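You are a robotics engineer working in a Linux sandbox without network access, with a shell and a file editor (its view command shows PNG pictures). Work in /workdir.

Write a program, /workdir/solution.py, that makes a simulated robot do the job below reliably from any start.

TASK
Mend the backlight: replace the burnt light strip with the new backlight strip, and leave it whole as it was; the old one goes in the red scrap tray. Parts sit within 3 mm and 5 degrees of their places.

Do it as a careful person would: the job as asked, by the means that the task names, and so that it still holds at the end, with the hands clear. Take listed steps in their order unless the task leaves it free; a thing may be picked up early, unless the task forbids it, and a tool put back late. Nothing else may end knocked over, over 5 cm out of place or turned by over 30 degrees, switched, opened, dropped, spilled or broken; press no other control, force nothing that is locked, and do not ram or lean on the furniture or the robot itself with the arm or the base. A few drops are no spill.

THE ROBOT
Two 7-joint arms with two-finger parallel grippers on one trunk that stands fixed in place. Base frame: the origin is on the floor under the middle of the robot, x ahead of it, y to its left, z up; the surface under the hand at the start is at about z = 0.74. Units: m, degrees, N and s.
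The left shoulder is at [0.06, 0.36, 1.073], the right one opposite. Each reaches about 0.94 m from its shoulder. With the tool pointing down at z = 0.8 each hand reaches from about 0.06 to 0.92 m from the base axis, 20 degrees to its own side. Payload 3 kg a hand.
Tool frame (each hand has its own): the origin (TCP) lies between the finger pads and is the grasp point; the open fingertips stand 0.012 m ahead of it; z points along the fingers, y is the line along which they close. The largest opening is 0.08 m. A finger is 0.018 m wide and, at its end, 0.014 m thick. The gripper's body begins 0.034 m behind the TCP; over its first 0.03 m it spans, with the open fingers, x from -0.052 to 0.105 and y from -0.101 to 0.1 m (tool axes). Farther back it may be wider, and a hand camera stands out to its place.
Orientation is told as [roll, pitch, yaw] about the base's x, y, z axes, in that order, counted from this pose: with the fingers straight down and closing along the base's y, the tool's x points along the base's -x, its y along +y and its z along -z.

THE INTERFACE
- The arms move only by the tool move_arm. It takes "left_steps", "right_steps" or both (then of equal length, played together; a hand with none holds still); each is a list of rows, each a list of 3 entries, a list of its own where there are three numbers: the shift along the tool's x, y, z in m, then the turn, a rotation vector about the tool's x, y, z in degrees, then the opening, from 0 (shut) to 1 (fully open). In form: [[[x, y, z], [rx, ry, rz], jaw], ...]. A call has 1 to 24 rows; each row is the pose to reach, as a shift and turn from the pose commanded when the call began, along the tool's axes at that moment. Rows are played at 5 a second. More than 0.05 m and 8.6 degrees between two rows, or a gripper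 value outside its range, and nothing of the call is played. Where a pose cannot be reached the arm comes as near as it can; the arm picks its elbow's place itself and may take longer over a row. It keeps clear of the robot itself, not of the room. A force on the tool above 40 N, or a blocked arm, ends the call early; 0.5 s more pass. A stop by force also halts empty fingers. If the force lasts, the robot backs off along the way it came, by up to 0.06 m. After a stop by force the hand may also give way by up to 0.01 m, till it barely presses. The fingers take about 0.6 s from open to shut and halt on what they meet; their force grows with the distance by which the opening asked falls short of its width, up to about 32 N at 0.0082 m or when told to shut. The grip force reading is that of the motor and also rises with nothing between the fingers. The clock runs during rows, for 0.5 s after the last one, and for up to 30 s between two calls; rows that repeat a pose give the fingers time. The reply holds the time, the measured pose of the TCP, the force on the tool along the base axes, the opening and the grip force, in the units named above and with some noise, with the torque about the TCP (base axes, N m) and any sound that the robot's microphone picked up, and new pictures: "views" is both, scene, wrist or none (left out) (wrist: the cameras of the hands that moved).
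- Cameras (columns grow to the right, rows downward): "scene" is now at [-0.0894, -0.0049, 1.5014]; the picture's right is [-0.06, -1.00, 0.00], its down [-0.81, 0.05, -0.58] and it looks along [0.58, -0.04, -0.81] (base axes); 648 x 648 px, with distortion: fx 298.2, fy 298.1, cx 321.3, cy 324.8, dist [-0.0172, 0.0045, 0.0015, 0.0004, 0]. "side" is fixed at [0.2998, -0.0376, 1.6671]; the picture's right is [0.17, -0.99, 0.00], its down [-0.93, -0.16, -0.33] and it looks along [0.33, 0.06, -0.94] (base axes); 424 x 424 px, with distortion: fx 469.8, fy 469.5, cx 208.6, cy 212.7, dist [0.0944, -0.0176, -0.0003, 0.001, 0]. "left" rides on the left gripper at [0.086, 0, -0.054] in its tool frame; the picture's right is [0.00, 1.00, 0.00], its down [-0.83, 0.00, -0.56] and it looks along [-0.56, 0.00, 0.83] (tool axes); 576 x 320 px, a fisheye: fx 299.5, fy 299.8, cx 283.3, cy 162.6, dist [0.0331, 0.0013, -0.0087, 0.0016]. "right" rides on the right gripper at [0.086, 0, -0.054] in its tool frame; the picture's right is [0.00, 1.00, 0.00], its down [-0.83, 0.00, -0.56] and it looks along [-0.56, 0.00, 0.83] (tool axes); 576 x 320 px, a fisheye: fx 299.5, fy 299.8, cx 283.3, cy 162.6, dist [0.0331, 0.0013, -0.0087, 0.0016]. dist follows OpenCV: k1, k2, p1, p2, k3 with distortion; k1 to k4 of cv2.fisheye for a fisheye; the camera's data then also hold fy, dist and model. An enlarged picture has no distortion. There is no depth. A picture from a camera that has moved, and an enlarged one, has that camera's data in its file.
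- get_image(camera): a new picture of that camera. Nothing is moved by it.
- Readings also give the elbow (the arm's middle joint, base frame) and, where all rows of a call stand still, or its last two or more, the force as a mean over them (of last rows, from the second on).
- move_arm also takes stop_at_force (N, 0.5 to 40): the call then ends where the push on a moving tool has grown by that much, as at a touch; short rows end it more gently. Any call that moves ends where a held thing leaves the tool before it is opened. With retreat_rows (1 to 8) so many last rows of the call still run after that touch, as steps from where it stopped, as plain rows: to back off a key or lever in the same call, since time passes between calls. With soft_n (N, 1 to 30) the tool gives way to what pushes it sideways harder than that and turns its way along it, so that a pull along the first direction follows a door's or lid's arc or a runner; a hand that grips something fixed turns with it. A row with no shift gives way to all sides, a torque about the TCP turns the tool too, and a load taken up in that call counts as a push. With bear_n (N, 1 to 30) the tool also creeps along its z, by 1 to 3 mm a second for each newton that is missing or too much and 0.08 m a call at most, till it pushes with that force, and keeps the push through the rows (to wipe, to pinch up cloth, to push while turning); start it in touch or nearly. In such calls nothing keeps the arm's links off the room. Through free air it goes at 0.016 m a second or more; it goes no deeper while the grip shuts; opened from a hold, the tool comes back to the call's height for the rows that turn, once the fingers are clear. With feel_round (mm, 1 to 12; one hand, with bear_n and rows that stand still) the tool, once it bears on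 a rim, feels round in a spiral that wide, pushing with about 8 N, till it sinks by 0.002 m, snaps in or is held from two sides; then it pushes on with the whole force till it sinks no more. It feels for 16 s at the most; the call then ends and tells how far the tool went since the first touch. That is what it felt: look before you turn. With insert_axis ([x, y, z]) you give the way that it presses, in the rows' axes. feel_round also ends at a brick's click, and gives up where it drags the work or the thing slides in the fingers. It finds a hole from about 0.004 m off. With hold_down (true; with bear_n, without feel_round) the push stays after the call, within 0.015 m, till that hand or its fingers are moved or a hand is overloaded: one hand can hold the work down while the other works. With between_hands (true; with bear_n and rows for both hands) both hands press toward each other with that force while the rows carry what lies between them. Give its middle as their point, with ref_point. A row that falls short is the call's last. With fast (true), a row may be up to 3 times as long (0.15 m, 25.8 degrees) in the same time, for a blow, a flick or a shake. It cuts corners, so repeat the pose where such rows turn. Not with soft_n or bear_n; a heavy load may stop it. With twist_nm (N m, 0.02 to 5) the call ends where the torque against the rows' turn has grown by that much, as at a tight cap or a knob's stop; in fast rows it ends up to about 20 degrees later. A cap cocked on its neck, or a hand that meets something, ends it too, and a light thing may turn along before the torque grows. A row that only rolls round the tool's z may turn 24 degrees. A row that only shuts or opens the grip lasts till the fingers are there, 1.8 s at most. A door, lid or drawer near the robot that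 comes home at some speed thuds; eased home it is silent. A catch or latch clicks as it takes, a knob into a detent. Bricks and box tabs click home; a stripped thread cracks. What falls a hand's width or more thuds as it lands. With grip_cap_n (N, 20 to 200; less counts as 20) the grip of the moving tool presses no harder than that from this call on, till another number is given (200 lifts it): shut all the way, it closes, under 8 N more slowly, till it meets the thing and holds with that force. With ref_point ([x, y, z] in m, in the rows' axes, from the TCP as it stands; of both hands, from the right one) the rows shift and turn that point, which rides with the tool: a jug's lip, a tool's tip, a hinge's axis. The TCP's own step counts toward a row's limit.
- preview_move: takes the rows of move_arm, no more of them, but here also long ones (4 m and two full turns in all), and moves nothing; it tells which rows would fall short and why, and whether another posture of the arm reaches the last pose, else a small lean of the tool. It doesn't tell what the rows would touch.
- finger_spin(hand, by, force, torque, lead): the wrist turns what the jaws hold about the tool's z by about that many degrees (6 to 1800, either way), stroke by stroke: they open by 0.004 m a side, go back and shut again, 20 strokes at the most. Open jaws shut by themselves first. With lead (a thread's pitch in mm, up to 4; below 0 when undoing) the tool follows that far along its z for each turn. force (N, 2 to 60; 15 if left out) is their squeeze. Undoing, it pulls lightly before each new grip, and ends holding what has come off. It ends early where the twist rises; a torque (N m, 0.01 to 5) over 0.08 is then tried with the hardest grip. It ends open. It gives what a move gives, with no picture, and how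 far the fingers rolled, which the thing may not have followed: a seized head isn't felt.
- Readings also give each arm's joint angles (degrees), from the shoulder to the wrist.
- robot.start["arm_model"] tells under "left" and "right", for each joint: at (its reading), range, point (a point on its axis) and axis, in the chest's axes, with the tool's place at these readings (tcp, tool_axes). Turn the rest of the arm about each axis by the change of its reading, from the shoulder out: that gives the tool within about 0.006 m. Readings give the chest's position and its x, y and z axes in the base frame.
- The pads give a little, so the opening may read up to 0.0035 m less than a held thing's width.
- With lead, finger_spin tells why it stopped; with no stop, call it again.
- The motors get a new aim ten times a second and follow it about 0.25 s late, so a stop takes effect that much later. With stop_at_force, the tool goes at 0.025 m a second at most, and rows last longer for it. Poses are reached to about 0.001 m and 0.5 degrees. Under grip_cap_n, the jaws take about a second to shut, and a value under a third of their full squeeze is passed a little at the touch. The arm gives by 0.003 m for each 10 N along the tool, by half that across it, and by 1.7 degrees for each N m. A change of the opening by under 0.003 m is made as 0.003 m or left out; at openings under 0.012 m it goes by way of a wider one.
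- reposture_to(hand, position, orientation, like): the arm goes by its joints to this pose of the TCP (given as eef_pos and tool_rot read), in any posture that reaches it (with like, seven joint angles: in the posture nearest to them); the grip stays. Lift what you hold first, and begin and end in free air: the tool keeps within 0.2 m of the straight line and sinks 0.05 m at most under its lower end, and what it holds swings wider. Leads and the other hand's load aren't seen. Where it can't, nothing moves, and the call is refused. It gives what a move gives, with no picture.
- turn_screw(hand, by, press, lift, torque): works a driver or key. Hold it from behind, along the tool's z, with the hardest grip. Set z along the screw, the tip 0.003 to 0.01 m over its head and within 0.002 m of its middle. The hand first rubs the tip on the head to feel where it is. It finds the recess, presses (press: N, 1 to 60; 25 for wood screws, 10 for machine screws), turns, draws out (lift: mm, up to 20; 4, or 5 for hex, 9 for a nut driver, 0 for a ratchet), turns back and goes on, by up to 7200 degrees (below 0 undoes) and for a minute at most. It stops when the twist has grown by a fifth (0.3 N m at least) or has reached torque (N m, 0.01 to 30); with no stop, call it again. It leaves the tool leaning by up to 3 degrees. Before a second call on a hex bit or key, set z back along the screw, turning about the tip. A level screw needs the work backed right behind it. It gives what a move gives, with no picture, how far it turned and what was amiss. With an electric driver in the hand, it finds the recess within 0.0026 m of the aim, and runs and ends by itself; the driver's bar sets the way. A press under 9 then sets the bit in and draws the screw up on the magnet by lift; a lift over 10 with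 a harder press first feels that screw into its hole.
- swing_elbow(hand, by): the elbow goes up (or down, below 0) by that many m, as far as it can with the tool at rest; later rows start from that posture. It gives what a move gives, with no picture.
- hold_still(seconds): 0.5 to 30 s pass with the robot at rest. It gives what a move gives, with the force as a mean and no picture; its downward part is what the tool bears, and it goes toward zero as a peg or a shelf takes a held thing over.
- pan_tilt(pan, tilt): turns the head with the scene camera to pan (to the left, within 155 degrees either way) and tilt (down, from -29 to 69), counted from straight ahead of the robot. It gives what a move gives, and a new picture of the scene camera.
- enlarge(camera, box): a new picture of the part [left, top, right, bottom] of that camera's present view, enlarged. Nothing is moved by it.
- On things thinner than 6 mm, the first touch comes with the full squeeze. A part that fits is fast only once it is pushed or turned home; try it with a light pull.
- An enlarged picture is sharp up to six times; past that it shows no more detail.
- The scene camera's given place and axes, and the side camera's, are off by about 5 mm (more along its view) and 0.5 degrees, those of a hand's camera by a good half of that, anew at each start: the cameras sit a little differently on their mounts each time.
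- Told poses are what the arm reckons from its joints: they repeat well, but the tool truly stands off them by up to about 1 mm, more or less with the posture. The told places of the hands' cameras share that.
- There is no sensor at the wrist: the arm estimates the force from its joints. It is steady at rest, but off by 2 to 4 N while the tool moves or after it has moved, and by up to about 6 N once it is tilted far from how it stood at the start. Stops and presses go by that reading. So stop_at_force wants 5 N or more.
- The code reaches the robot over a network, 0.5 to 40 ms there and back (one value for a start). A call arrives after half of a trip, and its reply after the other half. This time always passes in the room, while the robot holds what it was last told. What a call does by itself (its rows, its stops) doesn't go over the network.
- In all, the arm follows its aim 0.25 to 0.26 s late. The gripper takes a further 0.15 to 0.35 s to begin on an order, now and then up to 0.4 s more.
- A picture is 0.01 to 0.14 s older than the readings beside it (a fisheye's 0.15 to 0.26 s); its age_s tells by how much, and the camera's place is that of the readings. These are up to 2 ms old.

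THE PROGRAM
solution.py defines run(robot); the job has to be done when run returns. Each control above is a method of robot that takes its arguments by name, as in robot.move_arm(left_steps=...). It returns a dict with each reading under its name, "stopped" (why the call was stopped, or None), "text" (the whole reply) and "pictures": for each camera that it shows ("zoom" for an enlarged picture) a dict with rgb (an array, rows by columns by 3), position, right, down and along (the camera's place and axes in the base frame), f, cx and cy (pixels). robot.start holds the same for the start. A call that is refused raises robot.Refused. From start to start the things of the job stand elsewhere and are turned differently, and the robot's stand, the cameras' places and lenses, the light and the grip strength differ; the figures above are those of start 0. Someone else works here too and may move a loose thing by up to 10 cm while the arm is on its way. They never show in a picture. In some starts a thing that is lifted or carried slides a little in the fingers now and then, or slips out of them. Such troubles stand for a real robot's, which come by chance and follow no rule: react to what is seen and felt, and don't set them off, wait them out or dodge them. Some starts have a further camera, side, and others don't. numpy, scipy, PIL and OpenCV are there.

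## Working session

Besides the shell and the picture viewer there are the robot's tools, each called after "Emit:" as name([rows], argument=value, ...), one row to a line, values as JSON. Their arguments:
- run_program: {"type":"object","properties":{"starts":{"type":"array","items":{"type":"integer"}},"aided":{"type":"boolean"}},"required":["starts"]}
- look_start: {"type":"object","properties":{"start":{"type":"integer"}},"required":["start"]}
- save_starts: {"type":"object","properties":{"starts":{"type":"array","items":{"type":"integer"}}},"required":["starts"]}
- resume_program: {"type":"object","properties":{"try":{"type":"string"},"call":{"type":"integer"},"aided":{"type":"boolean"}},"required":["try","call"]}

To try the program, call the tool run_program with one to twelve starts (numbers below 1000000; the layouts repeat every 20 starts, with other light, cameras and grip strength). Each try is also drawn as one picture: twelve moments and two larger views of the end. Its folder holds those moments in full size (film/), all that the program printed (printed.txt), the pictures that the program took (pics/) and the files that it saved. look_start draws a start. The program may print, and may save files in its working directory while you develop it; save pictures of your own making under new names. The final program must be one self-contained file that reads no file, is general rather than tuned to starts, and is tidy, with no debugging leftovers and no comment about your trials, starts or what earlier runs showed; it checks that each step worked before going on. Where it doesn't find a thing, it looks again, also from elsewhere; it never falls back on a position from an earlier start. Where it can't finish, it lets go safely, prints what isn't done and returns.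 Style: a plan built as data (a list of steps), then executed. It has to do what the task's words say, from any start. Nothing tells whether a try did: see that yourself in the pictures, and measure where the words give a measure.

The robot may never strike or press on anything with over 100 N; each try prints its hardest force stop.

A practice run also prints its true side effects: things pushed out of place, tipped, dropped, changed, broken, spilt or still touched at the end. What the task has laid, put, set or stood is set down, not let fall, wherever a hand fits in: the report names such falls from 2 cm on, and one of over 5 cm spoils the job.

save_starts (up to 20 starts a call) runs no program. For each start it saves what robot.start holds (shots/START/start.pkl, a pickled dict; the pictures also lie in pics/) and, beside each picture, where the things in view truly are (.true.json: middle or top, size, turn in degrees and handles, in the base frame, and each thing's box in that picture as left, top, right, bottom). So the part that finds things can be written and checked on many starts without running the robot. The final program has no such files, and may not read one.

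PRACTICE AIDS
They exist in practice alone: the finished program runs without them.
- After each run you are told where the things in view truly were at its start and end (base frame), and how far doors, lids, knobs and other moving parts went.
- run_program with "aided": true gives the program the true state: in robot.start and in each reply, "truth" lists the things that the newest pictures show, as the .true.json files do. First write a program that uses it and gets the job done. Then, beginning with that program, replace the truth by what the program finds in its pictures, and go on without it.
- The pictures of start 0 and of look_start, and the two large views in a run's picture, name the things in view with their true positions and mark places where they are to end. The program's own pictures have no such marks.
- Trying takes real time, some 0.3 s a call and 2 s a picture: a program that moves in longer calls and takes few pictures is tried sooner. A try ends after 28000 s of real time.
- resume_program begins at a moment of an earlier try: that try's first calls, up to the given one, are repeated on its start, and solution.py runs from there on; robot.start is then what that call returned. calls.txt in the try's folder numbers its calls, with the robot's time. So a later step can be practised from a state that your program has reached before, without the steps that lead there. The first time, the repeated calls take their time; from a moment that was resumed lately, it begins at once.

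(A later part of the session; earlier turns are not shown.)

```bash
cd /workdir && wc -l src/*.py && cat src/g_job.py | sed -n 1,420p
```

```text
   58 src/a_geom.py
  114 src/b_shapes.py
   56 src/c_view.py
  123 src/d_fit.py
   57 src/e_spot.py
  174 src/f_arm.py
  626 src/g_job.py
 1208 total


# ---------------------------------------------------------------- the parts

@dataclass
class Kind:
    """What parts of one kind have in common. Lengths in m."""
    shape: Shape
    width: float            # between the fingers
    entry: float            # how high over its seat it stays if it misses
    inside: float           # the height under which it has found its way in
    snap: float             # the hardest push that may be needed to snap it on; 0 if it is only laid in
    viewpoint: np.ndarray   # the tool's pose for a close look, in the axes of its grip
    play: np.ndarray        # how far it may sit off its usual place in the fingers, if the hand's camera can tell
    pecks: list             # shifts along its x and y, in mm, to try when it misses its seat
    dig: float = 0.0        # how much deeper than usual the fingers feel for one whose height is unsure
    droop: float = 0.0      # how far it may hang down unseen

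    def doubt(self, shift, height, slope, turn):
        """A spread for a loose one, in mm and degrees; that of a support pin has no turns."""
        share = 0.01 if self.shape is CAP else 1
        return spread_of(shift, shift, height, slope * share, turn * share, 0.1)


ACROSS = [(0, 0), (0, 0), (1, 0), (-1, 0)]
AROUND = [(0, 0), (0, 1.2), (0, -1.2), (1.2, 0), (-1.2, 0)]
LONG = Kind(LONG_BAR, 0.012, 0.009, 0.0065, 38, frame(0.08, 0, -0.06), spread_of(0.5, 0.1, 0.3, 1.5, 0.5, 0.2), ACROSS)
SHORT = Kind(SHORT_BAR, 0.012, 0.009, 0.0065, 38, frame(0.02, 0, -0.05), spread_of(0.5, 2, 0.3, 1.5, 0.5, 0.2), ACROSS)
SHEET = Kind(DIFFUSER, 0.004, 0.014, 0.003, 0, frame(-0.04, 0, -0.06), None, AROUND, 0.016, 0.03)
PIN_CAP = Kind(CAP, 0.0125, 0.0065, 0.0053, 16, frame(0, 0, -0.05), None, AROUND, -0.002)
LIGHT = Kind(STRIP, 0.0165, 0.008, 0.003, 0, frame(0.02, 0, -0.05), spread_of(0.8, 1.5, 1.5, 1.5, 0.5, 0.5), AROUND)


@dataclass(eq=False)
class Part:
    name: str
    kind: Kind
    arm: Arm                    # the arm that handles it
    grip: np.ndarray            # the tool's pose in the part's axes
    seat: np.ndarray = None     # its pose in the pan's axes
    park: np.ndarray = None     # where it waits, in the axes of the pan as first found
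    hold: tuple = None          # where the other hand holds the pan down meanwhile: x, y, z
    offset: float = 0.0         # how far from its grip it is pulled off, to leave room for that hand
    pose: np.ndarray = None     # where it lies; None while it is seated or carried
    in_hand: np.ndarray = None  # its pose in the tool's axes while it is carried
    astray: bool = False        # whether its place, on the board or in the fingers, is unsure
    trail: list = ()            # the poses that it passed just before it slipped out of the fingers


def grip_for(arm, x, y, z):
    """A grip across a part's x, with the camera on the arm's own side. y counts toward that side."""
    return frame(x, y * arm.out, z, -90 * arm.out) @ DOWN


# ---------------------------------------------------------------- the job

BOARD = 0.748               # about how high the board is, till it has been felt
BOARD_EDGES = (-0.197, -0.477), (0.135, 0.41)       # in the axes of the pan as first found
ATTEMPTS = 8                # at each step
CARRY = 0.049               # a carried part's foot over the board: just clear of the closed pan
CLEAR = 0.085               # an empty hand over the board
OPEN = 0.024                # the fingers on their way to a part
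SOLES = np.array([(x, side * (12 + out), 12 - (out > 16) * (16 + (out - 16) / 0.6))     # their underside, with a margin
                  for x in range(-10, 11, 2) for side in (-1, 1) for out in range(0, 35, 2)]) * MM
LOOKOUTS = [(0, 0, 0), (0, 0, 90), (0, 0.12, 0), (0, -0.12, 0), (0.12, 0, 0), (-0.12, 0, 0), (0, 0.3, 0), (0, -0.3, 0)]
SHIFTS = sorted(itertools.product(np.arange(-20, 21) * 0.006, np.arange(-25, 26) * 0.012), key=norm)


class Job:
    def __init__(self, robot):
        self.link = Link(robot)
        self.left, self.right = left, right = self.link.arms
        self.pan = self.bench = self.tray = self.rests = frame(0.6, 0, BOARD)
        self.bars = [
            Part('right rim bar', SHORT, right, grip_for(right, 0, 0, 0.0127), frame(0, -0.15125, 0.0313, -90),
                 frame(-0.105, -0.39), (0, 0.005, 0.0285)),
            Part('left rim bar', SHORT, left, grip_for(left, 0, 0, 0.0127), frame(0, 0.15125, 0.0313, 90),
                 frame(-0.144, 0.09), (0, -0.005, 0.0285)),
            Part('near rim bar', LONG, right, grip_for(right, 0, 0, 0.0127), frame(-0.09125, 0, 0.0313),
                 frame(-0.144, -0.14), (-0.04, 0.065, 0.0285), 0.065),
            Part('far rim bar', LONG, right, grip_for(right, 0, 0, 0.0127), frame(0.09125, 0, 0.0313),
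                 frame(-0.182, -0.03), (0.03, 0.065, 0.0285), 0.065)]
        self.diffuser = Part('diffuser', SHEET, right, grip_for(right, -0.0895, 0, 0.0152), frame(z=0.027), frame(0.04, -0.34))
        self.caps = [Part('left support pin', PIN_CAP, left, grip_for(left, 0, 0, 0.013), park=frame(-0.182, 0.16)),
                     Part('right support pin', PIN_CAP, right, grip_for(right, 0, 0, 0.013), park=frame(-0.098, -0.23))]
        self.burnt = Part('burnt strip', LIGHT, left, grip_for(left, 0, 0.026, 0.0085))
        self.new = Part('new strip', LIGHT, left, self.burnt.grip)
        self.parts = self.bars + [self.diffuser] + self.caps + [self.burnt, self.new]
        self.row = None

    # ---- what stands where

    @property
    def board(self):
        return self.bench[2, 3]

    def other(self, arm):
        return self.right if arm is self.left else self.left

    def seated(self, part):
        return part.pose is None and part.in_hand is None and part.seat is not None

    def at_seat(self, part):
        """Whether a part is in its seat or right over it."""
        if part.seat is None:
            return False
        way = gap(self.pan @ part.seat, self.place_of(part))
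        return norm(way[:2]) < 0.007 and (part.kind is PIN_CAP or abs(way[5]) < 2 * DEG)

    def place_of(self, part):
        if part.in_hand is not None:
            return part.arm.pose @ part.in_hand
        return self.pan @ part.seat if self.seated(part) else part.pose

    def placed(self, *but):
        """The parts whose place is known, as a list of (shape, pose)."""
        places = [(part, self.place_of(part)) for part in self.parts if part not in but and not part.astray]
        return [(part.kind.shape, pose) for part, pose in places if pose is not None]

    def fittings(self, shape, places):
        """What stays in the other rows of the open pan: a shape at some (y, z) of each, in the pan's axes."""
        rows = [] if self.seated(self.diffuser) else [x for x in ROWS if x != self.row]
        return [(shape, frame(x * MM, y * MM, z * MM)) for x in rows for y, z in places]

    def surroundings(self, part):
        """All that is known to stand on the board, but for this part."""
        inside = self.fittings(STRIP, [(0, 9)]) + self.fittings(CAP, [(y, 11) for y in PINS])
        return (self.placed(part) + [(shape, self.pan @ pose) for shape, pose in inside]
                + [(PAN, self.pan), (TRAY, self.tray), (RESTS, self.rests)])

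    def on_board(self, points):
        flat = apply(inv(self.bench), points)[..., :2]
        return np.all((flat > BOARD_EDGES[0]) & (flat < BOARD_EDGES[1]))

    def is_free(self, part, points):
        """Whether these points lie over all that surrounds a part."""
        return np.all(relief(points, self.surroundings(part), 0) < points[:, 2] + 0.0015)

    def has_room(self, part, pose):
        """Whether the open fingers can get round a part that lies at this pose."""
        return self.is_free(part, apply(pose @ part.grip, SOLES))

    def room_near(self, part, pose, sliding=False):
        """The nearest place to a pose, if any, where a part can lie and be gripped; with sliding, one that it can slide to."""
        feet = apply(pose, part.kind.shape.feet)
        for x, y in SHIFTS:
            place, shares = frame(x, y) @ pose, np.linspace(1, 0.25, 7 if sliding else 1)
            if (self.on_board(feet + (x, y, 0)) and self.has_room(part, place)
                    and all(self.is_free(part, feet + (x * share, y * share, 0)) for share in shares)):
                return place
        return None

    def fit_pan(self, arm, view, spread):
        """Measure the pan by its edges, its pins and, from high enough, its bars; tells whether it showed."""
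        bars = [bar for bar in self.bars if self.seated(bar) and view.eye[2] > self.board + 0.15]
        group = [(PAN, np.eye(4))] + [(bar.kind.shape, bar.seat) for bar in bars] + self.fittings(CAP, [(y, 11) for y in PINS])
        pose, support = fit(view, group, self.pan, spread, self.placed(*bars))
        if support > 0.7:
            self.pan = level(pose, arm.board)
        return support > 0.7

    def fit_part(self, part, view, guess, spread):
        return fit(view, [(part.kind.shape, np.eye(4))], guess, spread, self.placed(part) + [(PAN, self.pan)])

    # ---- looking

    def over_pan(self, arm, x, y, z, turn=90):
        """A tool pose in the pan's axes. y counts toward the arm's side; turn brings the camera round to that side."""
        return self.pan @ frame(x, y * arm.out, z, -turn * arm.out) @ DOWN

    def go_home(self, arm):
        home = self.bench @ frame(-0.02, 0.32 * arm.out, 0.17, -90 * arm.out) @ DOWN
        if norm(gap(arm.aim, home)) > 0.02:
            arm.travel(home, self.board + CLEAR)
            arm.swing(home)

    def overlook(self, arm, place, turn):
        """A view of a place from high above: by this arm, or by the other one if the place is well on that side.

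        With no turn, the picture's width lies along the length of what has that place."""
        if (place[1, 3] - self.bench[1, 3]) * arm.out < -0.15:
            arm = self.other(arm)
        self.go_home(self.other(arm))
        turn = (turn - arm.out * yaw_of(place) + 45) % 180 - 45
        goal = frame(*place[:2, 3], self.board + 0.28, -turn * arm.out) @ frame(-0.05) @ DOWN
        goal[0, 3] = min(goal[0, 3], self.bench[0, 3] + 0.05)
        reach = goal[:2, 3] - arm.shoulder[:2]
        goal[:2, 3] = arm.shoulder[:2] + reach * np.clip(norm(reach), 0.35, 0.72) / norm(reach)
        arm.travel(goal, self.board + CLEAR)
        return arm.look()

    def locate(self, name, shape, arm, near):
        """Look for a thing from above, first where it should be, then round about. Gives the view and the pose."""
        for x, y, turn in LOOKOUTS:
            centre = frame(x, y) @ near
            for _ in range(2):
                view = self.overlook(arm, centre, turn)
                pose, score = spot(view, shape, centre, [])
                if score < 0.25 or norm(gap(centre, pose)[:2]) < 0.04:
                    break
                centre = frame(*pose[:3, 3], yaw_of(near))
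            if score > 0.45:
                return view, pose
        raise Trouble(f'the {name} is not to be seen')

    def resting(self, part, pose):
        """The poses in which a part may have come to rest at a place: on top of what is there, or in its seat."""
        poses = [settle(part.kind.shape, pose, self.surroundings(part), self.board)]
        if part.seat is not None and norm(gap(self.pan @ part.seat, pose)[:2]) < 0.015:
            poses.append(self.pan @ part.seat)
        return poses

    def candidates(self, part, view, centre):
        """Where a part that is astray may lie: by its colour if that shows, else by where it was lost."""
        shape, things = part.kind.shape, self.surroundings(part)
        spots = [spot(view, shape, level(centre, self.board + height), things) for height in (0, 0.015, 0.03, 0.045)]
        spots = [plug_ahead(view, pose) if shape is STRIP else pose for pose, score in spots if score > 0.45]
        rests = [rest for pose in spots if self.on_board(pose[:3, 3])
                 for rest in self.resting(part, pose) if abs(rest[2, 3] - pose[2, 3]) < 0.012]
        return rests or [rest for pose in [part.pose, *part.trail] for rest in self.resting(part, pose)]

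    def track_down(self, part):
        """Look for a part that is astray, first where it was lost, then round about. Gives the likely poses."""
        shape, spread = part.kind.shape, part.kind.doubt(4, 0.5, 1, 2)
        twins = [(other, pose) for other, pose in self.surroundings(part) if other.patch[0] == shape.patch[0]]
        for x, y, turn in LOOKOUTS:
            centre = frame(x, y) @ part.pose
            view = self.overlook(part.arm, centre, turn)
            fits = [self.fit_part(part, view, guess, spread) for guess in self.candidates(part, view, centre)]
            poses = [pose for pose, support in sorted(fits, key=lambda result: -result[1])
                     if support > 0.6 and np.mean(relief(apply(pose, shape.feet), twins, 0) > 0) < 0.4]
            if poses:
                return poses + self.resting(part, poses[0])
        raise Trouble(f'the {part.name} is not to be seen')

    def take_turn(self, arm):
        """Send the other arm away, and measure the pan with this one."""
        self.pan, self.bench = level(self.pan, arm.board), level(self.bench, arm.board)
        x, y, turn = (-0.025, 0.065, 45) if self.seated(self.diffuser) else (0, 0.11, 90)
        for _ in range(3):
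            self.go_home(self.other(arm))
            arm.travel(self.over_pan(arm, x, y, 0.125, turn), self.board + CLEAR)
            if self.fit_pan(arm, arm.look(), spread_of(3, 3, 0.2, 0.03, 1.2)):
                return
            view, self.pan = self.locate('pan', PAN if self.seated(self.diffuser) else OPEN_PAN, arm, self.pan)
            self.fit_pan(arm, view, spread_of(6, 6, 0.2, 0.03, 2))
        raise Trouble('the pan cannot be measured')

    # ---- handling one part

    def grip_on(self, part):
        return part.grip @ frame(part.offset if self.at_seat(part) else 0)

    def close_on(self, part, dig=0.0):
        """Come down on a part that is under the open hand, and grip it."""
        arm, grip = part.arm, self.place_of(part) @ self.grip_on(part)
        arm.glide(raised(grip, 0.022))
        if arm.touch(raised(grip, max(-dig, 0)), 10, 0.025):
            if arm.pose[2, 3] > grip[2, 3] + max(dig, 0.007):
                raise Trouble(f'something is in the way of gripping the {part.name}')
        elif dig > 0 and not arm.touch(raised(grip, -dig)):
            raise Trouble(f'the {part.name} is not to be felt')
        arm.set_jaws(0)
        if abs(arm.width - part.kind.width) > 0.002:
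            raise Trouble(f'the {part.name} is not between the fingers')

    def take_along(self, part, gripped_at):
        """From now on the gripped part rides with the hand."""
        grip = self.grip_on(part)
        x, _, z = gap(self.place_of(part) @ grip, gripped_at)[:3]
        part.in_hand, part.pose, part.trail = inv(grip @ frame(x, 0, z)), None, ()

    def rest_on_pan(self, arm, x, y, z):
        """Touch the pan with shut fingers, leaning toward the shoulder for reach. Gives the push read in free air."""
        place = self.pan @ frame(x, y, z + 0.0128)
        away = (place[:3, 3] - arm.shoulder) * [1, 1, 0]
        lean = np.cross(away / norm(away), [0, 0, 1]) * np.interp(norm(away), [0.6, 0.8], [7, 12]) * DEG
        goal = frame(*place[:3, 3]) @ nudge(np.r_[0, 0, 0, lean]) @ frame(yaw=yaw_of(place) - 90 * arm.out) @ DOWN
        arm.opening = 0
        arm.swing(frame(0, 0.06 * arm.out, 0.08) @ goal)
        arm.glide(raised(goal, 0.03))
        arm.glide(raised(goal, 0.006), 0.06, rest=2)
        free = arm.push
        if not arm.touch(raised(goal, -0.006), 6):
            raise Trouble('there is nothing to hold down')
        return free

    def pull_off(self, part):
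        """Pull a gripped push fit off the pan, while the other hand holds that down as hard as it needs."""
        arm, helper = part.arm, self.other(part.arm)
        unloaded = self.rest_on_pan(helper, *part.hold)
        gripped_at, start, free = arm.pose, arm.pose[2, 3], arm.push
        self.link.sounds = ''
        for _ in range(45):
            rise, pull, press = arm.pose[2, 3] - start, free - arm.push, helper.push - unloaded
            if 'pop' in self.link.sounds or rise > 0.008 and pull < 3:
                self.take_along(part, gripped_at)
                helper.move(raised(helper.pose, 0.02), 0.05, bump=True)
                return self.go_home(helper)
            if rise > 0.018:
                break
            if press < 8 or rise > 0.0015 and press < min(2 * pull + 6, 32):
                helper.move(raised(helper.aim, -0.001), 0.01, rest=2, bump=True)
            else:
                arm.move(raised(arm.aim, 0.001), 0.005, rest=1, bump=True)
        arm.move(raised(arm.aim, start - arm.aim[2, 3]), 0.015)
        raise Trouble(f'the {part.name} does not come off')

    def take_out(self, part):
        """Grip a part that is in its seat, and free it."""
        arm = part.arm
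        arm.opening = OPEN
        above = raised(self.place_of(part) @ self.grip_on(part), 0.08)
        if part.kind.snap:
            arm.swing(above)
            self.close_on(part)
            self.pull_off(part)
        else:
            arm.travel(above, self.board + CLEAR)
            self.close_on(part)
            self.take_along(part, arm.pose)

    def measure(self, part):
        """Measure from close by where a loose part lies."""
        arm = part.arm
        guesses = self.track_down(part) if part.astray else [part.pose]
        spread = part.kind.doubt(3, 0.5, 0.5, 1) if part.astray else part.kind.doubt(3, 0.2, 0.1, 1.5)
        self.go_home(self.other(arm))
        arm.opening = OPEN
        arm.travel(level(guesses[0]) @ part.grip @ part.kind.viewpoint, self.board + CLEAR)
        view = arm.look()
        pose, support = max((self.fit_part(part, view, guess, spread) for guess in guesses), key=lambda result: result[1])
        if support < 0.5 or not (part.astray or ends_show(view, part.kind.shape, pose, self.placed(part) + [(PAN, self.pan)])):
            part.astray = True
            raise Trouble(f'the {part.name} is not where it was')
        part.pose = pose if part.astray else level(pose)

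    def drag(self, part, place):
        """Press on a part with shut fingers, and slide it to a place."""
        arm, shift = part.arm, (place - part.pose)[:2, 3]
        height = relief(np.zeros((1, 3)), [(part.kind.shape, np.eye(4))], 0)[0]
        top = level(part.pose) @ frame(z=height + 0.012) @ DOWN
        arm.opening = 0
        arm.travel(raised(top, 0.012), self.board + CLEAR)
        arm.touch(raised(top, -0.006), 6)
        arm.move(frame(*shift * (1 + 0.004 / max(norm(shift), MM))) @ arm.aim, 0.03, bump=True, bear_n=8)
        self.link.lose_aims()
        part.pose, part.trail = frame(*shift) @ part.pose, ()

    def make_room(self, part):
        """See that the fingers can get round a loose part: by another way of gripping it, or by sliding it clear."""
        for turn in sorted(range(-90, 90, 15), key=abs) if part.kind is PIN_CAP else [0]:
            if self.has_room(part, raised(part.pose @ frame(yaw=turn), 0.002)):
                part.pose = part.pose @ frame(yaw=turn)
                return
        place = self.room_near(part, raised(part.pose, 0.002), sliding=True)
        if place is not None:
            self.drag(part, place)
            raise Trouble(f'the {part.name} had to be slid clear first')

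    def pick_up(self, part):
        """Grip a loose part. One that was astray stays so till it has been set down neatly."""
        self.measure(part)
        arm, rough, part.astray = part.arm, part.astray, True
        if part.kind.snap and self.at_seat(part):
            part.pose = self.pan @ part.seat
            self.take_out(part)
        else:
            self.make_room(part)
            if part.park is None:
                part.park = inv(self.bench) @ level(part.pose)
            arm.glide(raised(part.pose @ part.grip, 0.05))
            self.close_on(part, part.kind.dig * rough)
            self.take_along(part, arm.pose)
        part.astray = rough
        if rough:
            arm.glide(raised(arm.aim, 0.02), 0.04)

    def check_hold(self, part):
        """Make sure that a carried part is still in the fingers, and measure how it sits there. Gives the view."""
        view = part.arm.look()
        if part.arm.width < part.kind.width - 0.002:
            raise Trouble(f'the {part.name} has left the fingers')
        if part.kind.play is not None:
            held, slid = (self.fit_part(part, view, raised(self.place_of(part), -slide), part.kind.play) for slide in (0, 0.005))
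            pose, support = slid if slid[1] > held[1] + 0.1 else held
            if support > 0.5:
                part.in_hand = inv(part.arm.pose) @ pose
            else:
                part.astray = True
        return view

    def bring(self, part, pose, speed=0.1):
        part.arm.glide(pose @ inv(part.in_hand), speed)

    def lift(self, part):
        """Lift a carried part just clear of the pan. Gives whether it had to rise."""
        sag = 0.15 * abs(part.in_hand[0, 3]) if part in self.bars else part.kind.droop
        here, height = part.arm.aim @ part.in_hand, self.board + CARRY + sag + 0.025 * part.astray
        low = here[2, 3] < height - 0.002
        if low:
            self.bring(part, level(here, height), 0.05)
        return low

    def carry(self, part, goal):
        """Bring a carried part over its goal. Gives the view from there."""
        if self.lift(part):
            self.check_hold(part)
            self.lift(part)
        self.bring(part, level(goal, (part.arm.aim @ part.in_hand)[2, 3]))
        return self.check_hold(part)

    def let_go(self, part, pose):
        """Open the fingers from a part, which then lies at this pose or, with none, is seated."""
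        part.pose, part.in_hand = pose, None
        part.arm.set_jaws(OPEN)
        part.arm.glide(raised(part.arm.aim, 0.03), 0.08)

    def set_down(self, part, goal):
        """Lower a carried part to a pose under it till it touches, and let it go."""
```

```bash
cd /workdir && sed -n 420,630p src/g_job.py
```

```text
        """Lower a carried part to a pose under it till it touches, and let it go."""
        arm = part.arm
        self.bring(part, level(goal, self.board + CARRY - 0.005), 0.05)
        if not arm.touch(raised(goal, 0.008) @ inv(part.in_hand), 10, 0.025):
            arm.touch(raised(goal, -0.012) @ inv(part.in_hand))
        part.astray = self.place_of(part)[2, 3] > goal[2, 3] + 0.008
        self.let_go(part, level(self.place_of(part), goal[2, 3]))

    def push_home(self, part):
        """Press a push fit on till it snaps; tells whether it did."""
        arm = part.arm
        free = arm.push
        for _ in range(14):
            if 'snap' in self.link.sounds or arm.push - free > part.kind.snap:
                break
            if arm.move(raised(arm.aim, -0.0015), 0.008, rest=1, bump=True)['stopped']:
                break
        return 'snap' in self.link.sounds

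    def peck(self, part, goal):
        """Lower a carried part to a pose under it; tells whether it went home there."""
        arm, kind = part.arm, part.kind
        self.bring(part, raised(goal, max(kind.entry + 0.007, self.place_of(part)[2, 3] - goal[2, 3] - 0.02)), 0.05)
        self.bring(part, raised(goal, kind.entry + 0.002), 0.015)
        self.link.sounds = ''
        arm.touch(raised(goal, -0.003) @ inv(part.in_hand), 6, 0.007)
        entered = (self.place_of(part) @ part.grip)[2, 3] - (goal @ part.grip)[2, 3] < kind.inside
        return 'snap' in self.link.sounds or entered and (not kind.snap or self.push_home(part))

    def seat_part(self, part):
        """Bring a carried part into its seat."""
        arm = part.arm
        aside = frame(0.014 * np.sign(inv(part.seat)[0, 3])) if part in self.bars else np.eye(4)
        for x, y in part.kind.pecks:
            view = self.carry(part, self.pan @ part.seat @ aside)
            if part.astray:
                raise Trouble(f'the {part.name} sits askew in the fingers')
            if part is not self.diffuser and not self.fit_pan(arm, view, spread_of(1, 1, 0.2, 0.03, 0.3)):
                raise Trouble('the pan is not where it was')
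            if self.peck(part, self.pan @ part.seat @ frame(x * MM, y * MM)):
                arm.move(raised(arm.aim, arm.pose[2, 3] - arm.aim[2, 3]), 0.02, bump=True)
                return self.let_go(part, None)
        raise Trouble(f'the {part.name} does not go into its seat')

    # ---- the steps; each one goes on from whatever state an attempt before it has left

    def survey(self):
        """With the arms aside, find the pan, the tray and the new strip roughly with the head's camera."""
        for arm in (self.left, self.right):
            arm.opening = 0
            arm.glide(frame(0.45, 0.45 * arm.out, 1.0) @ DOWN)
        for pan, tilt in ((0, 50), (-25, 45), (25, 45)):
            view = View(self.link.call('pan_tilt', pan=pan, tilt=tilt)['pictures']['scene'])
            pose, score = spot(view, PAN, frame(0.6, 0, BOARD), [], 0.5)
            if score > 0.6:
                self.pan = self.bench = pose
                break
        self.tray = spot(view, TRAY, self.pan @ frame(yaw=90), [], 0.55)[0]
        self.new.pose = spot(view, STRIP, self.pan @ frame(z=0.01, yaw=90), [(PAN, self.pan)], 0.5)[0]

    def calibrate_camera(self, arm):
        """Feel how high the closed pan is, then learn the camera's true place from three views of it."""
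        self.pan = self.locate('pan', PAN, arm, self.pan)[1]
        self.go_home(self.other(arm))
        arm.opening = 0
        arm.travel(self.over_pan(arm, -0.02, 0.07, 0.07, 0), self.board + CLEAR)
        if not arm.touch(raised(arm.aim, -0.06), 6):
            raise Trouble('the diffuser is not to be felt')
        self.pan = level(self.pan, arm.pose[2, 3] - 0.0408)
        arm.fix, views = np.eye(4), []
        for x, y, turn in ((-0.04, 0.05, 0), (0, 0.11, 90), (0.03, 0.07, 175)):
            arm.travel(self.over_pan(arm, x, y, 0.15, turn), self.board + CLEAR)
            views.append(arm.look())
        group = [(bar.kind.shape, bar.seat) for bar in self.bars]
        pose, support = fit(views[1], group, self.pan, spread_of(8, 8, 3, 0.1, 2), [])
        if support < 0.5:
            raise Trouble('the pan is not where it was')
        arm.fix, pose = calibrate(views, group, level(pose, self.pan[2, 3]))
        self.pan = self.bench = level(pose)
        arm.board = self.board
        self.take_turn(arm)

    def find_new_strip(self):
        view, pose = self.locate('new strip', STRIP, self.new.arm, level(self.new.pose, self.board + 0.01))
        self.new.pose = self.rests = plug_ahead(view, pose)

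    def set_aside(self, part):
        if self.seated(part):
            self.take_turn(part.arm)
            self.take_out(part)
        elif part.astray and part.in_hand is None:
            self.pick_up(part)
        if part.in_hand is not None:
            goal = self.room_near(part, self.bench @ part.park)
            if goal is None:
                raise Trouble(f'there is no room for the {part.name}')
            self.carry(part, goal)
            self.set_down(part, goal)

    def find_burnt_strip(self):
        """The burnt strip is the one that has yellowed."""
        for turn in (90, 0):
            view = self.overlook(self.left, self.pan, turn)
            tints = [yellowness(view, self.pan, [(x, y, 11) for y in (-84, -78, -72, 16, 26, 36)]) for x in ROWS]
            if max(tints) > np.median(tints) + 0.05:
                break
        else:
            raise Trouble('no strip looks burnt')
        self.row = x = ROWS[np.argmax(tints)]
        self.burnt.seat = self.new.seat = frame(x * MM, 0, 0.009)
        for cap, y, lens in zip(self.caps, PINS, (-52, 104)):
            cap.seat, cap.hold = frame(x * MM, y * MM, 0.011), (x * MM, lens * MM, 0.0155)

    def scrap(self, part):
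        """Lay a part in the tray, and make sure that it lies inside."""
        if part.in_hand is not None:
            (self.set_aside if part.astray else self.seat_part)(part)
        self.tray = self.locate('tray', TRAY, part.arm, level(self.tray, self.board))[1]
        goal = raised(self.tray, 0.004)
        part.park = inv(self.bench) @ goal
        if self.seated(part):
            self.take_turn(part.arm)
            self.take_out(part)
        else:
            self.pick_up(part)
        if fit(self.carry(part, goal), [(TRAY, np.eye(4))], self.tray, spread_of(3, 3, 1, 0.1, 1), self.placed())[1] < 0.5:
            raise Trouble('the tray is not where it was')
        self.set_down(part, goal)
        view, self.tray = self.locate('tray', TRAY, part.arm, self.tray)
        pose, score = spot(view, STRIP, raised(self.tray, 0.004), [(STRIP, self.new.pose)])
        ends = apply(inv(self.tray) @ pose, [(0, -0.132, 0), (0, 0.132, 0)])
        if score < 0.4 or np.any(np.abs(ends[:, :2]) > (0.036, 0.152)):
            part.astray = True
            raise Trouble(f'the {part.name} is not in the tray')

    def put_in(self, part):
        if self.seated(part):
            return
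        if part.in_hand is not None or part.astray and part.park is not None:
            self.set_aside(part)
        self.take_turn(part.arm)
        self.pick_up(part)
        self.seat_part(part)

    def finish(self):
        """Look the closed pan over, and draw both hands back."""
        self.take_turn(self.right)
        self.go_home(self.right)

    def plan(self):
        """The steps of the job: what each is for, its action and that action's arguments."""
        return ([('find the things', self.survey)]
                + [(f'calibrate the {arm.side} camera', self.calibrate_camera, arm) for arm in (self.right, self.left)]
                + [('find the new strip', self.find_new_strip)]
                + [(f'take off the {part.name}', self.set_aside, part) for part in self.bars + [self.diffuser]]
                + [('find the burnt strip', self.find_burnt_strip)]
                + [(f'take off the {cap.name}', self.set_aside, cap) for cap in self.caps]
                + [('scrap the burnt strip', self.scrap, self.burnt)]
                + [(f'put in the {part.name}', self.put_in, part)
                   for part in [self.new] + self.caps[::-1] + [self.diffuser] + self.bars[::-1]]
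                + [('look the backlight over', self.finish)])

    # ---- when something goes wrong

    def stand_back(self):
        """Note a part that has left the fingers, and lift the hands that carry nothing out of the work."""
        self.link.call('hold_still', seconds=1)
        for part in self.parts:
            if part.in_hand is not None and part.arm.width < part.kind.width - 0.002:
                part.trail = [level(pose @ part.in_hand) for pose in part.arm.trail()]
                part.pose, part.in_hand, part.astray = level(self.place_of(part)), None, True
        for arm in (self.left, self.right):
            if not any(part.arm is arm and part.in_hand is not None for part in self.parts):
                if arm.width > 0.002:
                    arm.set_jaws(OPEN)
                arm.unfold(self.board + CLEAR)

    def carry_out(self, name, action, *arguments):
        """Do a step, starting it anew when it goes wrong; tells whether it got done."""
        for attempt in range(ATTEMPTS):
            try:
                if attempt:
                    self.stand_back()
                action(*arguments)
                return True
            except (Trouble, self.link.robot.Refused) as trouble:
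                print(f'Could not {name}: {trouble}.')
        return False

    def give_up(self):
        """Set down what is held, and draw the hands back."""
        self.stand_back()
        for part in self.parts:
            if part.in_hand is not None:
                self.set_aside(part)
        for arm in (self.left, self.right):
            arm.rise_to(self.board + 2 * CLEAR)


def run(robot):
    job = Job(robot)
    steps = job.plan()
    while steps and job.carry_out(*steps[0]):
        steps.pop(0)
    if steps:
        job.carry_out('let go', job.give_up)
        print('Not done:', '; '.join(name for name, *_ in steps))
```

```bash
cd /workdir && cat src/a_geom.py src/b_shapes.py src/f_arm.py
```

```text
"""Mend the backlight: open it, swap the burnt light strip for the new one, close it again."""
import itertools
from contextlib import suppress
from dataclasses import dataclass, field, replace

import cv2
import numpy as np
from scipy.optimize import least_squares
from scipy.spatial import ConvexHull
from scipy.spatial.transform import Rotation

MM = 0.001
DEG = np.pi / 180


# ---------------------------------------------------------------- poses (4 x 4 matrices)

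def frame(x=0.0, y=0.0, z=0.0, yaw=0.0, pitch=0.0, roll=0.0):
    pose = np.eye(4)
    pose[:3, :3] = Rotation.from_euler('xyz', [roll, pitch, yaw], degrees=True).as_matrix()
    pose[:3, 3] = x, y, z
    return pose


def nudge(step):
    """The pose of a shift (m) and a rotation vector (rad), six numbers in all."""
    pose = np.eye(4)
    pose[:3, :3] = Rotation.from_rotvec(step[3:]).as_matrix()
    pose[:3, 3] = step[:3]
    return pose


def gap(a, b):
    """The shift and rotation vector that lead from pose a to pose b, in a's axes."""
    rel = np.linalg.inv(a) @ b
    return np.r_[rel[:3, 3], Rotation.from_matrix(rel[:3, :3]).as_rotvec()]


def apply(pose, points):
    return np.asarray(points) @ pose[:3, :3].T + pose[:3, 3]


def raised(pose, height):
    return frame(z=height) @ pose


def yaw_of(pose):
    return np.degrees(np.arctan2(pose[1, 0], pose[0, 0]))


def level(pose, z=None):
    """The pose without its tilt, and at another height if one is given."""
    return frame(pose[0, 3], pose[1, 3], pose[2, 3] if z is None else z, yaw_of(pose))


inv = np.linalg.inv
norm = np.linalg.norm
DOWN = frame(pitch=180)                     # the tool with its fingers straight down


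# ---------------------------------------------------------------- shapes
# Each shape has its origin under its middle and its length along y. Sizes are given in mm.

def box(half_x, y0, y1, z0, z1, x=0):
    """The low and the high corner of a box."""
    return np.array([(x - half_x, y0, z0), (x + half_x, y1, z1)]) * MM


def corners(block):
    return np.array(list(itertools.product(*block.T)))


def circle(radius, z, y=0, count=16):
    angles = np.linspace(0, 2 * np.pi, count, endpoint=False)
    return np.c_[radius * np.cos(angles), y + radius * np.sin(angles), np.full(count, z)] * MM


def walls(half_x, half_y, thick, top):
    return ([box(thick / 2, -half_y, half_y, 0, top, side * (half_x - thick / 2)) for side in (-1, 1)]
            + [box(half_x, y, y + thick, 0, top) for y in (-half_y, half_y - thick)])


def ring(half_x, half_y, z, notch=0):
    """The sides of a rectangle, anticlockwise, less a notch to either side of each one's middle."""
    sides = []
    for quarter, (across, along) in enumerate([(half_x, half_y), (half_y, half_x)] * 2):
        for a, b in ((-along, -notch), (notch, along)):
            sides.append(apply(frame(yaw=90 * quarter), np.array([(across, a, z), (across, b, z)]) * MM))
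    return sides


@dataclass
class Shape:
    """boxes hide what is behind them. patch tells how the shape shows from afar: its colours, and the half width,
    half length and height of a rectangle that has them. hulls are convex pieces that show by their outline;
    rims are edges that are brighter on their left than on their right; voids are lines with no such edge.
    A side seen at a slope under gloss mirrors what is round it, and so counts as background."""
    boxes: list
    patch: tuple = None
    hulls: list = field(default_factory=list)
    rims: list = field(default_factory=list)
    voids: list = field(default_factory=list)
    gloss: float = 0.0

    @property
    def feet(self):
        """Points, 2.5 mm apart at most, that cover the ground under the shape."""
        xs, ys = (np.linspace(-half, half, int(half / 1.25) + 2) for half in self.patch[1:3])
        return np.stack(np.meshgrid(xs, ys, 0), -1).reshape(-1, 3) * MM

    def outline(self, eye):
        segments = []
        for hull in map(ConvexHull, self.hulls):
            facing = hull.equations @ [*eye, 1] > self.gloss * eye[2]
            for face, corner in np.argwhere(facing[:, None] & ~facing[hull.neighbors]):
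                segments.append(hull.points[np.delete(hull.simplices[face], corner)])
        return segments

    def hides(self, eye, points):
        """Which of the points the shape hides from the eye; all in the shape's own axes."""
        rays = np.where(np.abs(points - eye) < 1e-9, 1e-9, points - eye)
        inner = np.array(self.boxes) + np.array([[0.05 * MM], [-0.05 * MM]])
        cuts = (inner[None] - eye) / rays[:, None, None]
        enter, leave = cuts.min(2).max(2), cuts.max(2).min(2)
        return ((enter < leave) & (enter < 1) & (leave > 0)).any(1)


def relief(points, things, floor):
    """The height of the top of what stands at each point: one of things, a list of (shape, pose), or the floor."""
    heights = np.full(len(points), floor)
    for shape, pose in things:
        local, boxes = apply(inv(pose), points)[:, None, :2], np.array(shape.boxes)
        over = ((local >= boxes[:, 0, :2]) & (local <= boxes[:, 1, :2])).all(2)
        heights = np.maximum(heights, np.max(over * (boxes[:, 1, 2] + pose[2, 3]), 1))
    return heights


def settle(shape, pose, things, floor):
    """The pose in which a shape comes to rest on things or on the floor; it may slope along its length."""
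    ground = relief(apply(level(pose), shape.feet), things, floor)
    slopes = np.arange(-20, 20.1, 0.5) if shape.patch[2] > 20 else np.zeros(1)
    heights = np.max(ground - np.outer(np.tan(slopes * DEG), shape.feet[:, 1]), 1)
    best = np.argmin(heights + 0.1 * MM * np.abs(slopes))
    return level(pose, heights[best]) @ frame(roll=slopes[best])


def bar_shape(length):
    block = box(5.9, -length / 2, length / 2, 0, 11.9)
    return Shape([block], (['black', 'slate'], 6, length / 2, 9), [corners(block)], gloss=0.3)


def disc(radius, z, y):
    return np.vstack([circle(radius * 1.04, z, y, 8), [(0, y * MM, (z + 0.01) * MM)]])


LENSES = (-104, -52, 0, 52, 104)
PINS = (78, -26)
ROWS = (-55, 0, 55)

PAN = Shape([box(95, -155, 155, 0, 4)] + walls(95, 155, 3, 41) + [box(7, -132, 132, 0, 9, x) for x in ROWS],
            (['white'], 84, 144, 33), rims=ring(95, 155, 41, 26), voids=ring(98.7, 158.7, 41, 26))
OPEN_PAN = replace(PAN, patch=(['white', 'grey'], 96, 156, 38))
DIFFUSER = Shape([box(91.5, -151.5, 151.5, 0, 2)] + walls(91.5, 151.5, 4, 14), (['white', 'grey'], 91.5, 151.5, 8),
                 rims=ring(91.5, 151.5, 14) + ring(87.4, 147.4, 2.1))
TRAY = Shape([box(42.5, -152.5, 152.5, 0, 4)] + walls(42.5, 152.5, 2, 22), (['red'], 43, 153, 13),
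             [corners(box(42, -152, 152, 4, 22))])
LONG_BAR, SHORT_BAR = bar_shape(280), bar_shape(160)
CAP = Shape([box(4, -4, 4, 0, 10)], (['blue'], 5.5, 5.5, 8), [np.vstack([circle(6.4, 0), circle(6.4, 10), circle(0.9, 15.6)])])
STRIP = Shape([box(8.5, -132, 132, 0, 2), box(7, 118, 130, 0, 10)] + [box(6, y - 6, y + 6, 0, 6.5) for y in LENSES],
              (['white', 'tan'], 8.5, 132, 3),
              [corners(box(8.5, -132, 132, 0, 2))] + [disc(1.6, 6.9, y) for y in LENSES] + [disc(2.1, 2.05, y) for y in PINS])
RESTS = Shape([box(15, y - 4, y + 4, -10, 0) for y in (-94, 0, 94)], (['tan'], 15, 98, 0))


# ---------------------------------------------------------------- the arms

class Trouble(Exception):
    """A step did not go as it should."""


class Link:
    """The robot, with its latest readings."""

    def __init__(self, robot):
        self.robot, self.readings, self.sounds = robot, robot.start, ''
        self.arms = Arm(self, 'left'), Arm(self, 'right')

    def call(self, control, **arguments):
        reply = getattr(self.robot, control)(**arguments)
        self.readings = {**self.readings, **reply}
        self.sounds += ''.join(line for line in reply['text'].splitlines() if line.startswith('heard'))
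        return reply

    def lose_aims(self):
        """After a stop, the poses commanded are the measured ones."""
        for arm in self.arms:
            arm.aim, arm.samples = arm.pose, 1


class Arm:
    """One arm. aim is the pose last commanded, round which the tool sticks and slips a little."""

    def __init__(self, link, side):
        self.link, self.side = link, side
        self.out = 1 if side == 'left' else -1
        self.model = link.robot.start['arm_model'][side]
        self.shoulder = np.add(self.model['point'][0], link.readings['chest position'])
        self.aim, self.origin, self.samples = self.pose, self.pose, 1
        self.opening = min(self.width, 0.08)
        picture = link.robot.start['pictures'][side]
        self.mount = inv(camera_frame(picture, self.pose[:3, 3])) @ View(picture).pose
        self.fix, self.board = np.eye(4), None

    def reading(self, name):
        return self.link.readings[f'{self.side}_{name}']

    @property
    def pose(self):
        return frame(*self.reading('eef_pos'), *self.reading('tool_rot')[::-1]) @ DOWN

    @property
    def width(self):
        return self.reading('gripper_width')

    @property
    def push(self):
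        """The upward force on the tool."""
        return self.reading('wrist_force')[2]

    def move(self, goal, speed=0.2, rest=0, bump=False, **options):
        """Go straight to a pose. Gives the reply; its 'stopped' is set only by a touch that was asked for."""
        while True:
            self.origin, way = self.aim, gap(self.aim, goal)
            count = int(np.ceil(max(norm(way[:3]) * 5 / speed, norm(way[3:]) / (8 * DEG), 0.5)))
            played = min(count, 24 - rest)
            shares = [k / count for k in range(1, played + 1)] + [1] * (rest if played == count else 0)
            rows = [[(way[:3] * share).tolist(), (way[3:] * share / DEG).tolist(), self.opening / 0.08] for share in shares]
            reply = self.link.call('move_arm', **{f'{self.side}_steps': rows}, **options)
            stopped = reply['stopped']
            if stopped and 'stop_at_force' in options and 'the force on the tool' in stopped:
                share = gap(self.aim, self.pose)[:3] @ way[:3] / (way[:3] @ way[:3])
                self.aim, self.samples = self.aim @ nudge(way * share), min(self.samples, 3)
                return reply
            if stopped or 'out of reach' in reply['text']:
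                self.link.lose_aims()
                if bump and 'passed its limit' in str(stopped):
                    return reply
                raise Trouble(stopped or f'the {self.side} arm cannot reach')
            self.aim = self.aim @ nudge(way * played / count)
            if played == count:
                return reply

    def trail(self):
        """The poses that the tool passed on the last 40 mm of its latest move."""
        back = gap(self.pose, self.origin)
        return [self.pose @ nudge(back * length / norm(back[:3])) for length in (0.01, 0.02, 0.03, 0.04) if length < norm(back[:3])]

    def glide(self, goal, speed=0.2, rest=0):
        """Move through free air, where the tool's reading also tells where the aim truly lies."""
        self.move(goal, speed, rest)
        self.samples = min(self.samples + 1, 10)
        self.aim = self.aim @ nudge(gap(self.aim, self.pose) / self.samples)

    def rise_to(self, height, speed=0.2):
        if self.aim[2, 3] < height:
            self.glide(raised(self.aim, height - self.aim[2, 3]), speed)

    def unfold(self, height):
        """Rise to a height, and draw away from the shoulder, near which the arm would meet itself."""
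        with suppress(Trouble):
            self.rise_to(height, 0.1)
        away = (self.aim[:3, 3] - self.shoulder)[:2]
        if norm(away) < 0.37:
            self.glide(frame(*away * (0.39 / norm(away) - 1), max(height - self.aim[2, 3], 0)) @ self.aim, 0.1)

    def travel(self, goal, height):
        """Go to a pose with the empty hand, crossing at this height or over it."""
        self.rise_to(height)
        if goal[2, 3] < height:
            self.glide(raised(goal, height - goal[2, 3]))
        self.glide(goal)

    def touch(self, goal, force=5, speed=0.008):
        """Feel the way to a pose; tells whether something was met."""
        return bool(self.move(goal, speed, stop_at_force=force)['stopped'])

    def set_jaws(self, opening):
        self.opening = opening
        for _ in range(3):
            if not self.move(self.aim, rest=1, bump=True)['stopped']:
                break

    def look(self):
        """A picture from the hand's camera, once the hand is at rest.

        The camera's place is reckoned from the tool's, so that a steady error of that reading cancels out."""
        self.link.call('hold_still', seconds=0.6)
        picture = self.link.call('get_image', camera=self.side)['pictures'][self.side]
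        return View(picture, camera_frame(picture, self.pose[:3, 3]) @ self.mount @ self.fix, [self.fingers()])

    def fingers(self):
        """The fingers, as something that hides what is behind them."""
        half = self.width / MM / 2
        boxes = [box(10, *sorted((side * (half - 1), side * (half + 17))), -12, 13) for side in (-1, 1)]
        boxes += [box(12, *sorted((side * (half + 3), side * (half + 45))), -50, -8) for side in (-1, 1)]
        return Shape(boxes), self.pose

    def links(self, angles):
        """The tool's pose and the places of the joints at these joint angles."""
        pose, joints = frame(*self.link.readings['chest position']), []
        for axis, point, turn in zip(self.model['axis'], self.model['point'], np.subtract(angles, self.model['at'])):
            joints.append(apply(pose, point))
            pose = pose @ frame(*point) @ nudge(np.r_[0, 0, 0, np.multiply(axis, turn * DEG)]) @ inv(frame(*point))
        tool = frame(*self.model['tcp'])
        tool[:3, :3] = np.transpose(self.model['tool_axes'])
        return pose @ tool, joints

    def elbow_out_angles(self, goal):
        """Joint angles that reach a pose with the elbow swung 40 degrees away from the other arm."""
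        def misses(angles):
            tool, joints = self.links(angles)
            reach, elbow = joints[5] - joints[1], joints[3] - joints[1]
            left = np.cross([0, 0, 1], reach)
            swing = np.arctan2(self.out * elbow @ left, elbow @ np.cross(reach / norm(reach), left))
            return np.r_[gap(tool, goal) * [1000, 1000, 1000, 300, 300, 300], 0.2 * (swing / DEG - 40)]

        low, high = np.transpose(self.model['range'])
        low[1] = 0
        start = [-10, 35, 40, 120, -35, 45, 20 + 0.9 * self.out * yaw_of(goal @ DOWN)]
        return least_squares(misses, start, bounds=(low + 4, high - 4)).x

    def swing(self, goal):
        """Go to a pose well above the work with the elbow out, which leaves room for the other arm."""
        orientation = Rotation.from_matrix((goal @ DOWN)[:3, :3]).as_euler('xyz', degrees=True)
        for _ in range(2):
            try:
                reply = self.link.call('reposture_to', hand=self.side, position=goal[:3, 3].tolist(),
                                       orientation=orientation.tolist(), like=self.elbow_out_angles(goal).tolist())
            except self.link.robot.Refused:
                self.glide(goal)
                continue
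            if reply['stopped']:
                self.link.lose_aims()
                raise Trouble(reply['stopped'])
            self.aim, self.samples = goal, 10
            return
```

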